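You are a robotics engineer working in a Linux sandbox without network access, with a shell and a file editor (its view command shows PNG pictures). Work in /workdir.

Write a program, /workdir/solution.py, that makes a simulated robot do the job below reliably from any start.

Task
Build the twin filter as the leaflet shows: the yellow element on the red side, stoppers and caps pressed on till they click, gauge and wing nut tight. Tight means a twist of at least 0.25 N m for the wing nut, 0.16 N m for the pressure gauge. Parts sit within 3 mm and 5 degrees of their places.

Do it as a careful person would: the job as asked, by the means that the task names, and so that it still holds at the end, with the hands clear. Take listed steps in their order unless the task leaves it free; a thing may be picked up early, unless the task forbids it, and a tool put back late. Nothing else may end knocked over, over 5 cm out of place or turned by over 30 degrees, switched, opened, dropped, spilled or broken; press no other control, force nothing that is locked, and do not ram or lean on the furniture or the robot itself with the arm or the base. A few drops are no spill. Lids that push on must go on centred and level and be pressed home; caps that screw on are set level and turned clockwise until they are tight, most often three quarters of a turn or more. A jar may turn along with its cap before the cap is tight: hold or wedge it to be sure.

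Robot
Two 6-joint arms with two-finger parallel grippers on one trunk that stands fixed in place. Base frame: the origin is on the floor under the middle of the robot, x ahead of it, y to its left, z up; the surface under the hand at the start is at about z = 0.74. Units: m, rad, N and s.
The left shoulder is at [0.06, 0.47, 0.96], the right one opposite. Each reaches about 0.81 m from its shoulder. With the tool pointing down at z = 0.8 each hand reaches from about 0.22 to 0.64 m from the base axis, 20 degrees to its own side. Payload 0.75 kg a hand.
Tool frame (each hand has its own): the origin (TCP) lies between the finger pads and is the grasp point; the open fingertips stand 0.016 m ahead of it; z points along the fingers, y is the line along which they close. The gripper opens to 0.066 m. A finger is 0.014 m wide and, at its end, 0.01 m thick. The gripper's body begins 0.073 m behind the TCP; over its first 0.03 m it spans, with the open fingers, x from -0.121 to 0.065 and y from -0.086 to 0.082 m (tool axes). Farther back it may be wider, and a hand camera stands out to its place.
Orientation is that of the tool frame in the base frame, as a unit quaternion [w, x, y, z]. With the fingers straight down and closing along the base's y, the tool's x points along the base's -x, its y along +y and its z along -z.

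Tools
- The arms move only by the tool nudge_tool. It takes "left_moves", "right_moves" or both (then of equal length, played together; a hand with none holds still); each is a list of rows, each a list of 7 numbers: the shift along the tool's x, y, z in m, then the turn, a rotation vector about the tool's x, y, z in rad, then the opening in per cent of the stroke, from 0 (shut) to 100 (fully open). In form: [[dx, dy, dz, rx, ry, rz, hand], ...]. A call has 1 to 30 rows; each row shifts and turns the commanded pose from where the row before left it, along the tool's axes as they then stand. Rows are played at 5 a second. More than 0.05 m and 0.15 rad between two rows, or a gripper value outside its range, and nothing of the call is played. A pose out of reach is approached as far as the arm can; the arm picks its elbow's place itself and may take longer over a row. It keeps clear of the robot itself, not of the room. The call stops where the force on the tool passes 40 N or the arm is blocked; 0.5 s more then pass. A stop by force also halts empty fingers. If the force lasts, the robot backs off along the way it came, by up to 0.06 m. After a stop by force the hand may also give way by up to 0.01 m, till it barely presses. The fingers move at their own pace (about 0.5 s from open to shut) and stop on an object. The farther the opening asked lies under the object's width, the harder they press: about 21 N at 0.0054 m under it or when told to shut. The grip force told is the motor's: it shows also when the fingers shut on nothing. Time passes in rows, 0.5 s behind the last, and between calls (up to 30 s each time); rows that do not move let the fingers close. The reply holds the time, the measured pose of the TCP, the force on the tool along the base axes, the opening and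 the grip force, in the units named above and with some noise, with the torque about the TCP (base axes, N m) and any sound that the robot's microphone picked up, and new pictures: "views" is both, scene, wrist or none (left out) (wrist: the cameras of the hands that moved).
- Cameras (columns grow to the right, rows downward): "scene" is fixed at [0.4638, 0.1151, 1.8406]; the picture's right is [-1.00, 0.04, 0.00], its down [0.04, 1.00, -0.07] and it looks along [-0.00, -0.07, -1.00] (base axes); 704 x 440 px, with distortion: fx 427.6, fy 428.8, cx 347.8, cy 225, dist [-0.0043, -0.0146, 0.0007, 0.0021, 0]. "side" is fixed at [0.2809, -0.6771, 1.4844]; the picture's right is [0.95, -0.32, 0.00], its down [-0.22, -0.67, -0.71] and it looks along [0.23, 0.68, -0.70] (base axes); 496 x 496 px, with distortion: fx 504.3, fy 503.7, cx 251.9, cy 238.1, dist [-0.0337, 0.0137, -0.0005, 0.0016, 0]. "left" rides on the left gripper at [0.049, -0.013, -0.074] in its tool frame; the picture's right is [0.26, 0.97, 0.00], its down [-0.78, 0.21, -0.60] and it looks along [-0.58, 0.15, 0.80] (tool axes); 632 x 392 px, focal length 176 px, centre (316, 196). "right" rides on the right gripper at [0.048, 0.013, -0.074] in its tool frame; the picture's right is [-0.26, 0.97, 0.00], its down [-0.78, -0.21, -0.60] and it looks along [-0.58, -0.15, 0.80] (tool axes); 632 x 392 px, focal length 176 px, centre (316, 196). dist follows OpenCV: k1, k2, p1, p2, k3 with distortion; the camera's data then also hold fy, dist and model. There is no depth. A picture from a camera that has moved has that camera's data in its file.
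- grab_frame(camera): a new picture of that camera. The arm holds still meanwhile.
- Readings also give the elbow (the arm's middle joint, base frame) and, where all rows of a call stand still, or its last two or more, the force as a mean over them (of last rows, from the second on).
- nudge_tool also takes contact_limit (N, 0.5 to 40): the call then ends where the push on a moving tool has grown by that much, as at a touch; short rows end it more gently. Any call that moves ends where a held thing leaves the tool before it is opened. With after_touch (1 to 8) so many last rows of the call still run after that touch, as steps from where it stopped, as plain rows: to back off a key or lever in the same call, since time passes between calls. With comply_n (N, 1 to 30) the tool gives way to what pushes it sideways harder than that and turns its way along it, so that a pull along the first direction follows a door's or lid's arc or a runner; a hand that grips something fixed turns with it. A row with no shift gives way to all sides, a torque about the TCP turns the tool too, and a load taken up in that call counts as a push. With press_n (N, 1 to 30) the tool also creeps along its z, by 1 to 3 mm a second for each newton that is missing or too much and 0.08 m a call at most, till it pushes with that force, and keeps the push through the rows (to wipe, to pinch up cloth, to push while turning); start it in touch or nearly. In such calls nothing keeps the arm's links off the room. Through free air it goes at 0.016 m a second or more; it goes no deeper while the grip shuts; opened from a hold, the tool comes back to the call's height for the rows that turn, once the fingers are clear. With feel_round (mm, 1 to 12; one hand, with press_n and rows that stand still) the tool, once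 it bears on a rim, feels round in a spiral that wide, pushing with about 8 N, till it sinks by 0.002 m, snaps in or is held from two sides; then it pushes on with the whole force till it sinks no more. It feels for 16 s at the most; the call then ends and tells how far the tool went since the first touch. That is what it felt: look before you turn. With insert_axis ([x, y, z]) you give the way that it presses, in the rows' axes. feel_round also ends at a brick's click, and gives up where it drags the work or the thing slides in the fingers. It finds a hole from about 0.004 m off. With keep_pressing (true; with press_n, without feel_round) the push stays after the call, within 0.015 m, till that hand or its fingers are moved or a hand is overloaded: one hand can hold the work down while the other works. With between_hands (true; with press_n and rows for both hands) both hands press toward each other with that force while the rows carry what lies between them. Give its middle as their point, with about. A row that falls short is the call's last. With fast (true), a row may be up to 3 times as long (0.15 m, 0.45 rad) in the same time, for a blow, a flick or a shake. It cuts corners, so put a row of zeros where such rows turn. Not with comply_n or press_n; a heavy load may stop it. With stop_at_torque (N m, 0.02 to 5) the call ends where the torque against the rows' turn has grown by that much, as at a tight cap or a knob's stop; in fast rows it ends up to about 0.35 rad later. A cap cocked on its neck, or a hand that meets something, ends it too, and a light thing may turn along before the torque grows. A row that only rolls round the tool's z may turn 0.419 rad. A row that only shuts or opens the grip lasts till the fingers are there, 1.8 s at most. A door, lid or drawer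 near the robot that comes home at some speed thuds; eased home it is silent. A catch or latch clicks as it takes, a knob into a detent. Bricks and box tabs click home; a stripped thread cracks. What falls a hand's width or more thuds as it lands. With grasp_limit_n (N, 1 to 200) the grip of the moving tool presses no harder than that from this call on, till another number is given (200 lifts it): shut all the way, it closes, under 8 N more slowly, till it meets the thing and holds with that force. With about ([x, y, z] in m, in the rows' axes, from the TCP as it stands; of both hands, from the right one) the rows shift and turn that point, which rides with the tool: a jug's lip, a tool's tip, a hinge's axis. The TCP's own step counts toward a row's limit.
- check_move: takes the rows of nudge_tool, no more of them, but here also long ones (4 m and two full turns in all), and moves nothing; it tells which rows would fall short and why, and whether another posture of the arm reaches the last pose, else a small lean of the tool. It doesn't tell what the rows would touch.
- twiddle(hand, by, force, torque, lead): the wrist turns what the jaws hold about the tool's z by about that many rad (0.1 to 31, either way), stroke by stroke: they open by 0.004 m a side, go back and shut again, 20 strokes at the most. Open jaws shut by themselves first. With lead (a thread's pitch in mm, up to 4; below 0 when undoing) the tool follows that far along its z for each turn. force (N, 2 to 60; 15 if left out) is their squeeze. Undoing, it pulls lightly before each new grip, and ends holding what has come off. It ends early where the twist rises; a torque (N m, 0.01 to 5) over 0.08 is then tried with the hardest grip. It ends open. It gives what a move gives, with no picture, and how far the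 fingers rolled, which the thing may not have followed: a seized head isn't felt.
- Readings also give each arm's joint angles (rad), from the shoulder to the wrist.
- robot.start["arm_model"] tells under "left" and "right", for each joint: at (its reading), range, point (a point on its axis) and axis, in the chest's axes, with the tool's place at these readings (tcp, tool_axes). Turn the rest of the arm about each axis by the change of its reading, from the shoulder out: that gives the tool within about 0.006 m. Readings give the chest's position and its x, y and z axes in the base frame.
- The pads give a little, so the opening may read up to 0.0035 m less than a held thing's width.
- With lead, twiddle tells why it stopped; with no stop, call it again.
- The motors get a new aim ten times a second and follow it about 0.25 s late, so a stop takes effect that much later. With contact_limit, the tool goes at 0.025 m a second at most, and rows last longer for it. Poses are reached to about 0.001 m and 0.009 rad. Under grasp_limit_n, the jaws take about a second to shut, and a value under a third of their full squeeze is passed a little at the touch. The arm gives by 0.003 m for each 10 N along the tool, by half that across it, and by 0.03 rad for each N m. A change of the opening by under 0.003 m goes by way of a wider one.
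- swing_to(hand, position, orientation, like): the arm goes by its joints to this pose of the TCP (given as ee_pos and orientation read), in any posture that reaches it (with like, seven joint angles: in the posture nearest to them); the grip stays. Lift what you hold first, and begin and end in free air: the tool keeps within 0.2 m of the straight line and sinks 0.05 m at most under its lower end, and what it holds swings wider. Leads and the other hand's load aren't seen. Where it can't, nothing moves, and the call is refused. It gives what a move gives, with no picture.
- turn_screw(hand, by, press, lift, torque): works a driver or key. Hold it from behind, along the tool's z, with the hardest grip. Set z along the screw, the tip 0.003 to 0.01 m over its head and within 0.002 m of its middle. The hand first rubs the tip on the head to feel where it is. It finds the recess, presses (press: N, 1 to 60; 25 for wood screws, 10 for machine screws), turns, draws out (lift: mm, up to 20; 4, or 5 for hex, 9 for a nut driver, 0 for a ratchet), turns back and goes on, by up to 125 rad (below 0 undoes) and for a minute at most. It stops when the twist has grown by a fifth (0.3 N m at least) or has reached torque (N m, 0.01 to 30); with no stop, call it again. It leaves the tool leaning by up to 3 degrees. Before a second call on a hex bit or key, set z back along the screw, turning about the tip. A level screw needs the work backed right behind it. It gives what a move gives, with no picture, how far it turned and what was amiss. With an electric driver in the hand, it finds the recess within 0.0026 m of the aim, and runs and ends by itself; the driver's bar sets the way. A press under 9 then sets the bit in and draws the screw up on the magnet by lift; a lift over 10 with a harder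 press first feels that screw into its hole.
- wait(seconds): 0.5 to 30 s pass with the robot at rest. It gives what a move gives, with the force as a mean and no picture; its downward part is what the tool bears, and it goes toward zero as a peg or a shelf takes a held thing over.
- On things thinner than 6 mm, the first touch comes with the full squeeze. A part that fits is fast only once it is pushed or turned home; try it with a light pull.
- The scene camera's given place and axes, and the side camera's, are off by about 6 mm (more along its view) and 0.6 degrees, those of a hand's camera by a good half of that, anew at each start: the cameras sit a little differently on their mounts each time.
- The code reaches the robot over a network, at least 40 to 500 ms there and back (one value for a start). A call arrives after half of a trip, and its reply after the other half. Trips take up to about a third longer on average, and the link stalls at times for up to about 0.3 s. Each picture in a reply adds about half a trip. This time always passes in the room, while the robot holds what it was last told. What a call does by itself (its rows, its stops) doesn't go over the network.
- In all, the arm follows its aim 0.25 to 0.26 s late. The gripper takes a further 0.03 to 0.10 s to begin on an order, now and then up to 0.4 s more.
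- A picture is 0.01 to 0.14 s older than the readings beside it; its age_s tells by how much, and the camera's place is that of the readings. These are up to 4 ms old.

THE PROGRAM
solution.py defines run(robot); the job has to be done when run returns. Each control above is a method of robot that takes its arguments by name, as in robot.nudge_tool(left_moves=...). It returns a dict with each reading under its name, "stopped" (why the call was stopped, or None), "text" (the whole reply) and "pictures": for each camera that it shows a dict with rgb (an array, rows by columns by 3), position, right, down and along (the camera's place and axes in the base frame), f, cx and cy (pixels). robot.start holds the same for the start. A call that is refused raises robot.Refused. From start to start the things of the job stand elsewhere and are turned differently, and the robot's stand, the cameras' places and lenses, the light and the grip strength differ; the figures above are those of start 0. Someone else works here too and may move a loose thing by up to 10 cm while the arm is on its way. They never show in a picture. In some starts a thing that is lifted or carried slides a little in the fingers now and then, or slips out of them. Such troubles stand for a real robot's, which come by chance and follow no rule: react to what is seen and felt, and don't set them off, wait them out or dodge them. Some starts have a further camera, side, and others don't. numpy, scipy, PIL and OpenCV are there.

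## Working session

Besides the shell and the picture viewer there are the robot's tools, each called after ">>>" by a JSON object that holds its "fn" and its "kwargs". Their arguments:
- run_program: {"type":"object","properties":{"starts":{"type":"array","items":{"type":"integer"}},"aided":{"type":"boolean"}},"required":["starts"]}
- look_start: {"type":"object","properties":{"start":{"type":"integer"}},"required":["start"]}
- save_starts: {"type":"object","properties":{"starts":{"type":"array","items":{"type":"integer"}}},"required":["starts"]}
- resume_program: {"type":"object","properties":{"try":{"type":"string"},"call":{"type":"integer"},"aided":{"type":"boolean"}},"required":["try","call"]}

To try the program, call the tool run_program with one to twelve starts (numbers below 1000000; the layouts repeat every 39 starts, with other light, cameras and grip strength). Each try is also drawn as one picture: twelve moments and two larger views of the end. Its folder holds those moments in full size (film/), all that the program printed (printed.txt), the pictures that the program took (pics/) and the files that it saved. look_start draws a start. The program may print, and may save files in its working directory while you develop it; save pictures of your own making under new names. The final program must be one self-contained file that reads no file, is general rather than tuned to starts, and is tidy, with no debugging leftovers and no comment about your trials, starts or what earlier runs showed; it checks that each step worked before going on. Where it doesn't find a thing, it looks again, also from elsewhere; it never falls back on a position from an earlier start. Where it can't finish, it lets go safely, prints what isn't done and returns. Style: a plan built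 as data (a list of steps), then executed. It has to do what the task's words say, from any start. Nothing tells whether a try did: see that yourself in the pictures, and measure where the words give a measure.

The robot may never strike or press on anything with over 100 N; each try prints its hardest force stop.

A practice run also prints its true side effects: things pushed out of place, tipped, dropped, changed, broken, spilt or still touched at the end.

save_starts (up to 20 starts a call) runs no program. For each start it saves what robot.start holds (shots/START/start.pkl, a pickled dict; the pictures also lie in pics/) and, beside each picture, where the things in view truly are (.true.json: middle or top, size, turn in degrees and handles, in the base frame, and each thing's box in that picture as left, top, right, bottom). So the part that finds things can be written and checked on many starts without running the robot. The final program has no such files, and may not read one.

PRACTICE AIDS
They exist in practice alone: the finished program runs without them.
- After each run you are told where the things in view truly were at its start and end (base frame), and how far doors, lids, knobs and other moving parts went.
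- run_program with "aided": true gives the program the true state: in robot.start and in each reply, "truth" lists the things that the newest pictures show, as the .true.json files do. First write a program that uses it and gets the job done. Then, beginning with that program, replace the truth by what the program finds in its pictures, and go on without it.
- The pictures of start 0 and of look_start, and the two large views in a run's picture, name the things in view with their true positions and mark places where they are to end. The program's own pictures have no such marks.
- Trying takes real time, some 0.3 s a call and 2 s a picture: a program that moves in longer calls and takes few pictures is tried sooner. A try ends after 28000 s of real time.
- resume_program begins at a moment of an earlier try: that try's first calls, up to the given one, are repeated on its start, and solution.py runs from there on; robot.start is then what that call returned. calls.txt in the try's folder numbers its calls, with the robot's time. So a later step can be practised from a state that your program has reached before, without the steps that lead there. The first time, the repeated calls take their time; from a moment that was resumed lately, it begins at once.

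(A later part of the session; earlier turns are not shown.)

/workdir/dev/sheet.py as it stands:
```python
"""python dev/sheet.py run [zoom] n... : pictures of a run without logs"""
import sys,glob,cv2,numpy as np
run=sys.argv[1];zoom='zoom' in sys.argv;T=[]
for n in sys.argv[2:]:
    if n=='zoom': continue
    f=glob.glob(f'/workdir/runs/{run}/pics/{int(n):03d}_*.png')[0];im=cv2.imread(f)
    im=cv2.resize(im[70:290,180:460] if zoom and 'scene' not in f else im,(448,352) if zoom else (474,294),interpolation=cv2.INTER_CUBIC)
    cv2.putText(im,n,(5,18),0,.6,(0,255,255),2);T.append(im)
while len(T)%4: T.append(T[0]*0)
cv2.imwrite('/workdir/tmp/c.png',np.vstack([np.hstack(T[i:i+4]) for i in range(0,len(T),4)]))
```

View /workdir/tmp/c.png

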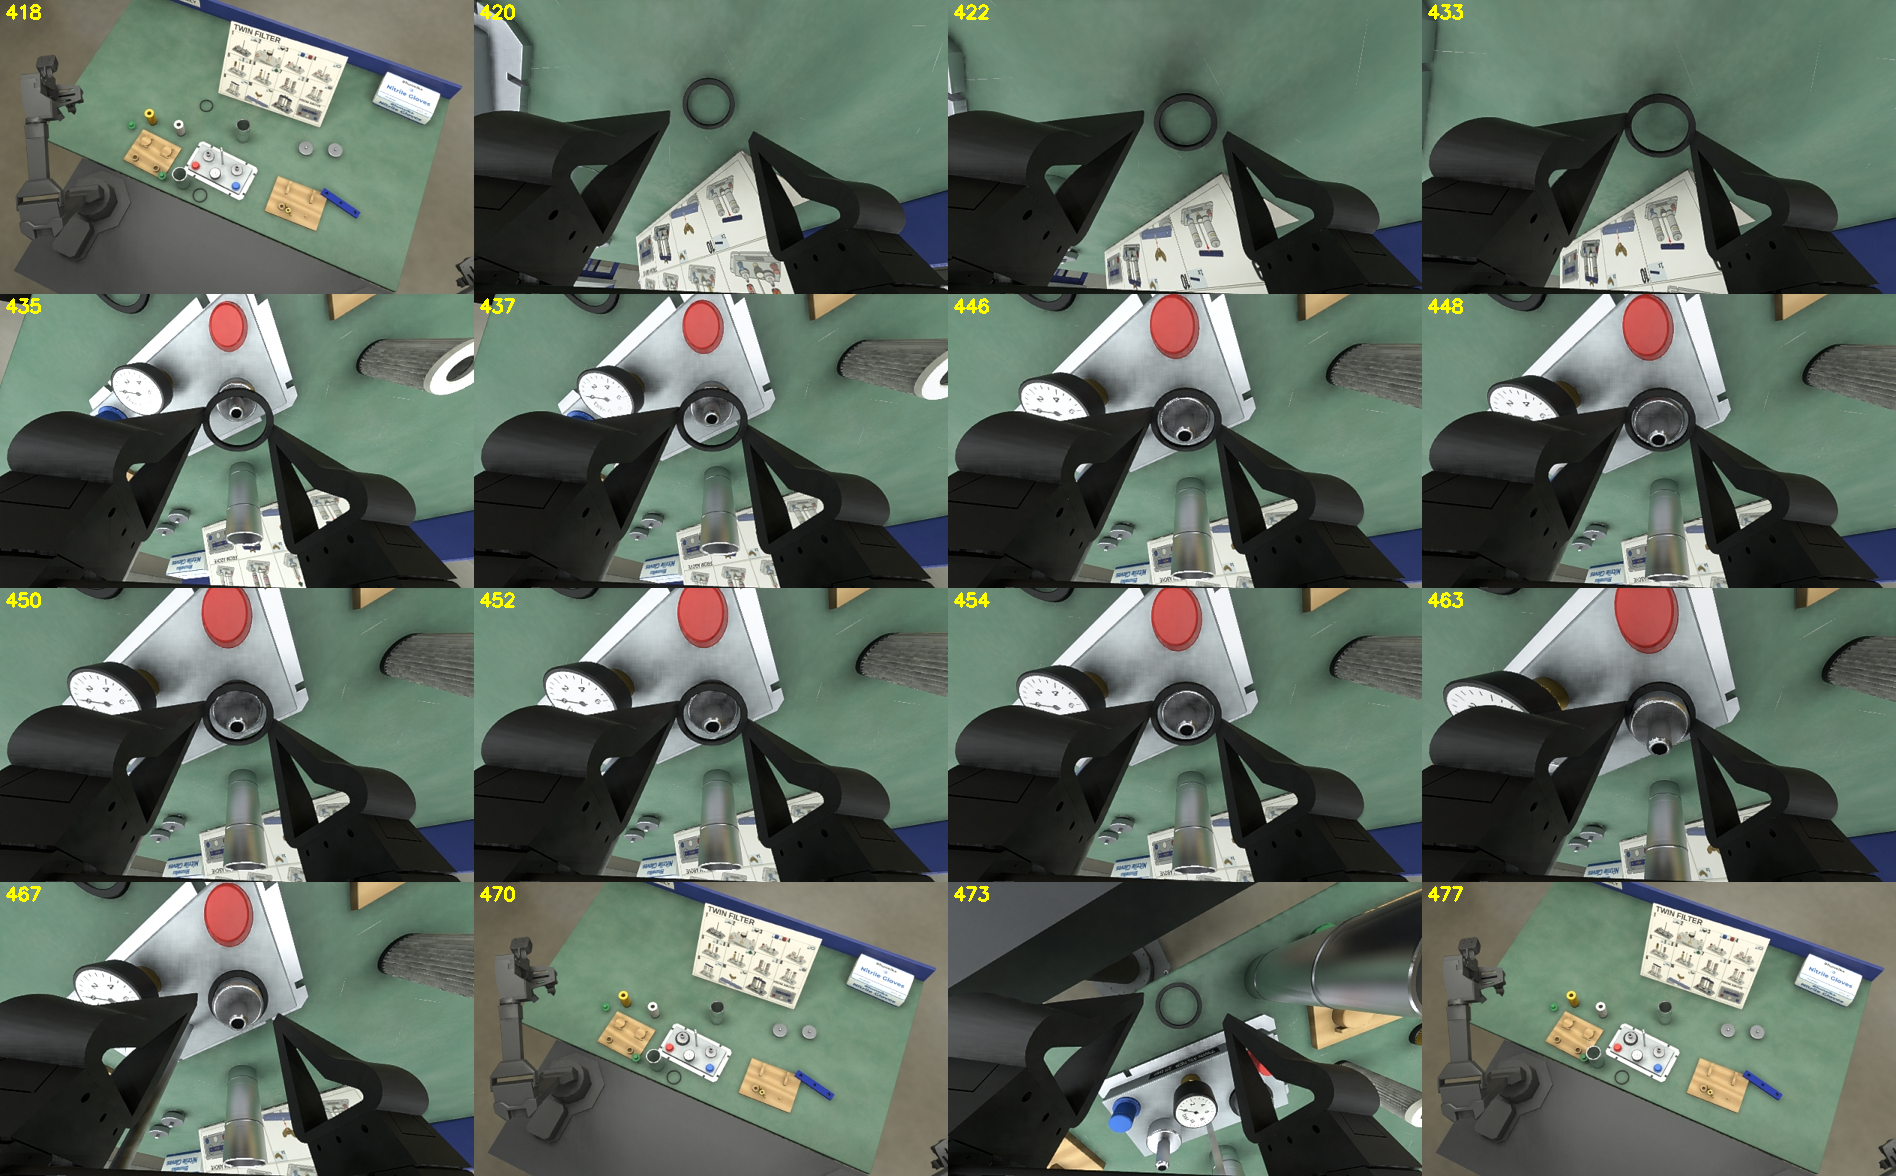

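```bash
cd /workdir; python dev/sheet.py 029_start235 $(ls runs/029_start235/pics | grep png | sort -n | awk -F_ '($1+0>=497 && $1+0<=664 && $2=="scene.png") || ($1+0>664 && $1+0<=714) {print $1+0}' | head -24)
```

```text
(no output)
```

View /workdir/tmp/c.png

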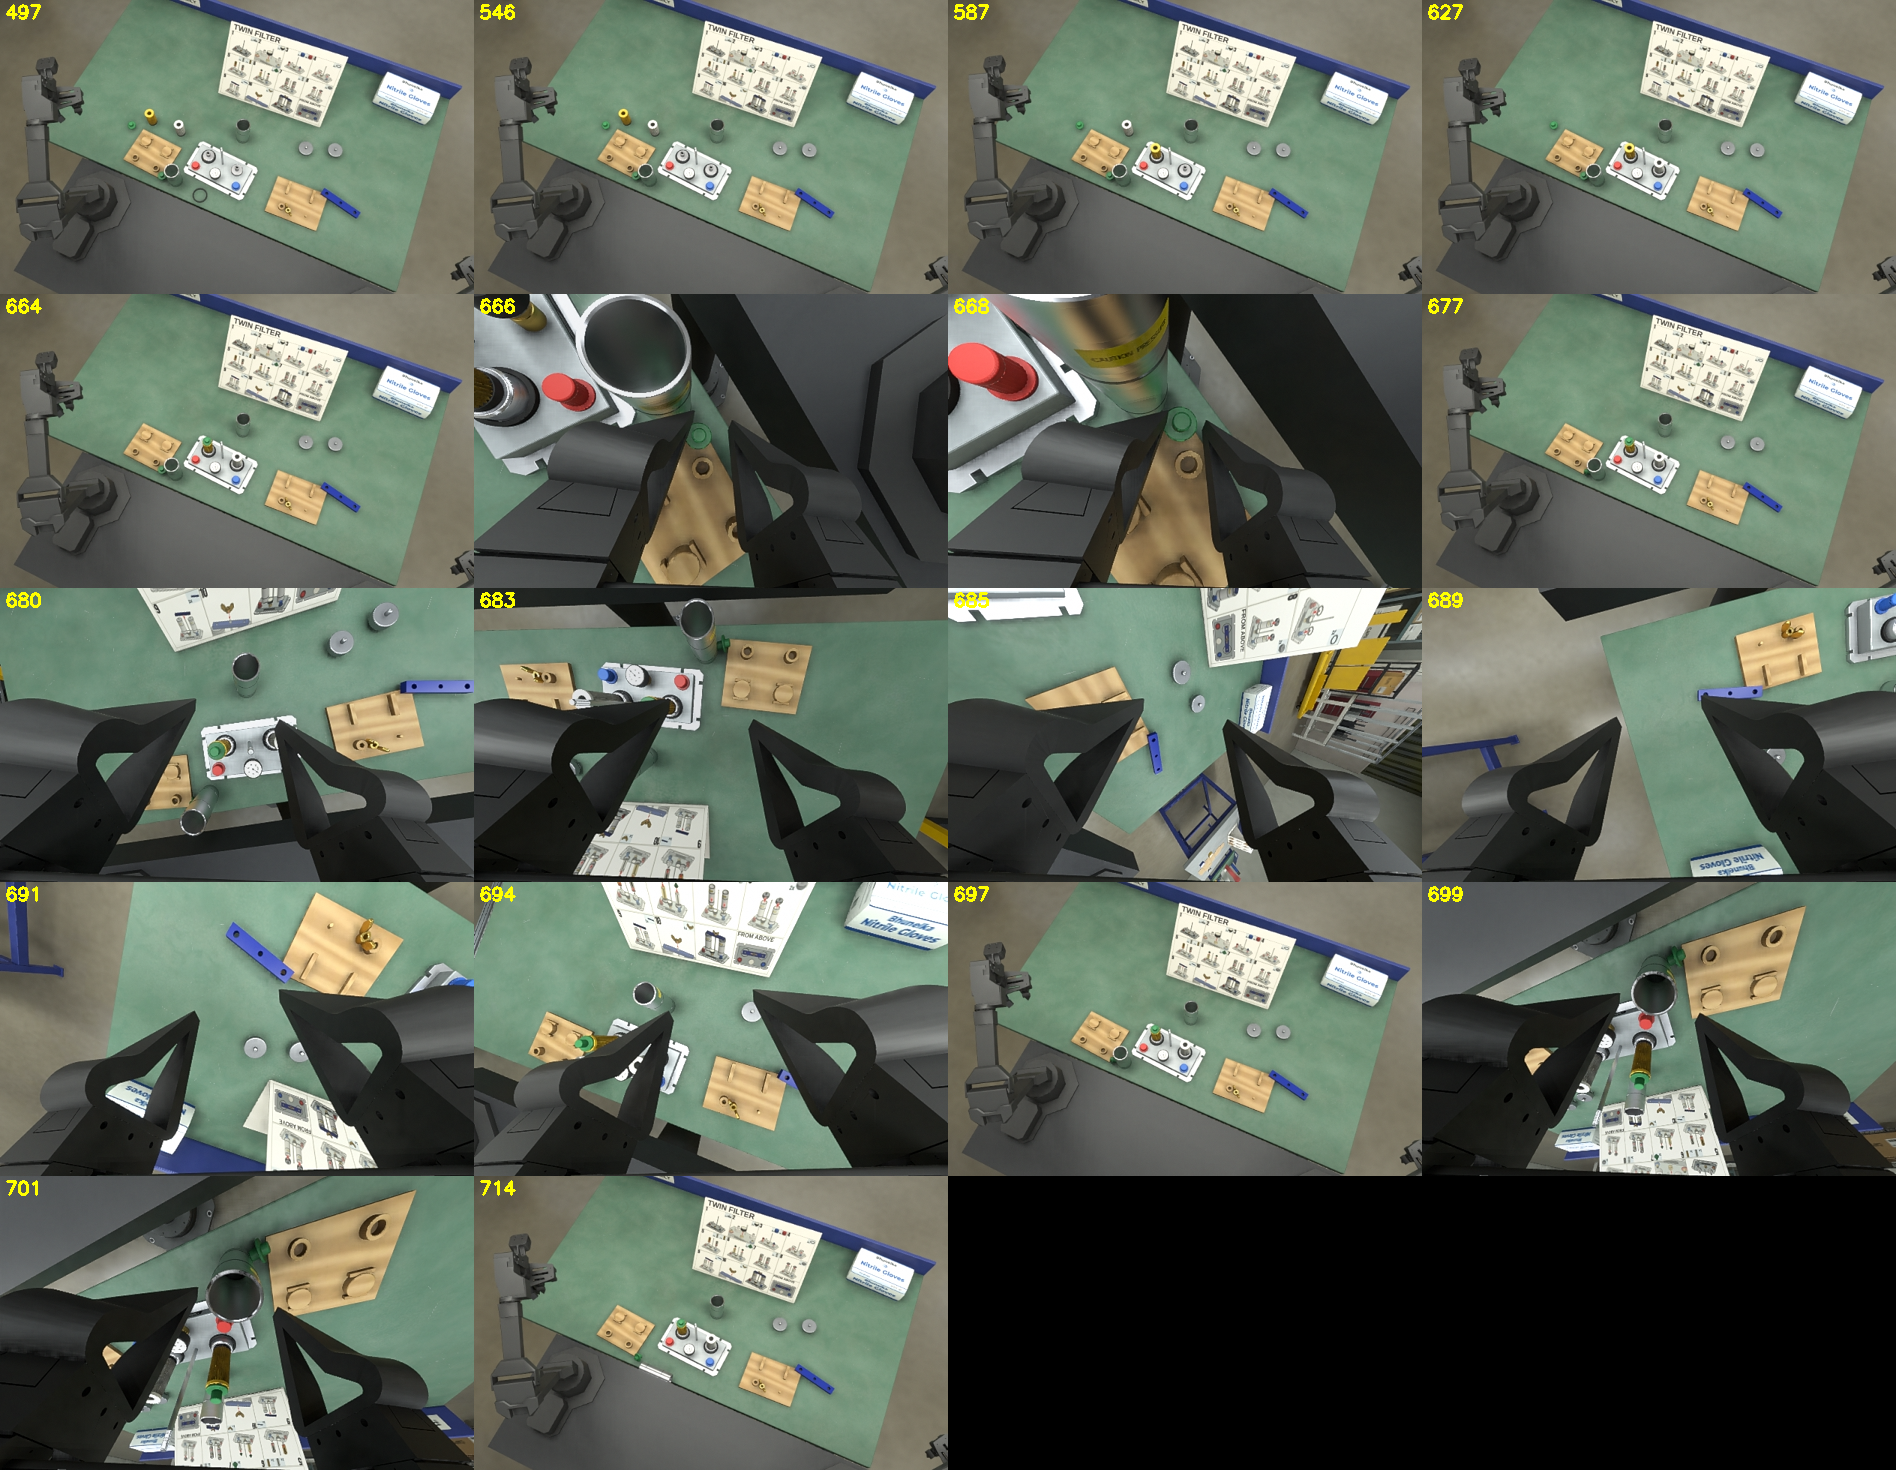

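```bash
cd /workdir; cmp solution.py runs/029_start224/solution.py && echo "identical to the tested file"; grep -nE "#dev|open\(|pickle|truth|\.say\(|imwrite|start [0-9]|run 0[0-9]" solution.py | head; grep -nE "^(import|from) " solution.py; python -c "import ast;ast.parse(open('solution.py').read());print('parses')"; grep -c "held thing left" runs/029_start*/printed.txt | grep -v ":0"
```

```text
identical to the tested file
8:import math
9:import re
10:from copy import copy
11:from collections import defaultdict
12:from dataclasses import dataclass, replace
13:from functools import lru_cache, reduce
14:from itertools import chain, combinations
16:import cv2
17:import numpy as np
18:from scipy.sparse.csgraph import dijkstra
19:from scipy.spatial import ConvexHull
20:from scipy.spatial.transform import Rotation
parses
runs/029_start216/printed.txt:1
runs/029_start224/printed.txt:2
runs/029_start230/printed.txt:1
runs/029_start235/printed.txt:1
runs/029_start237/printed.txt:1
```

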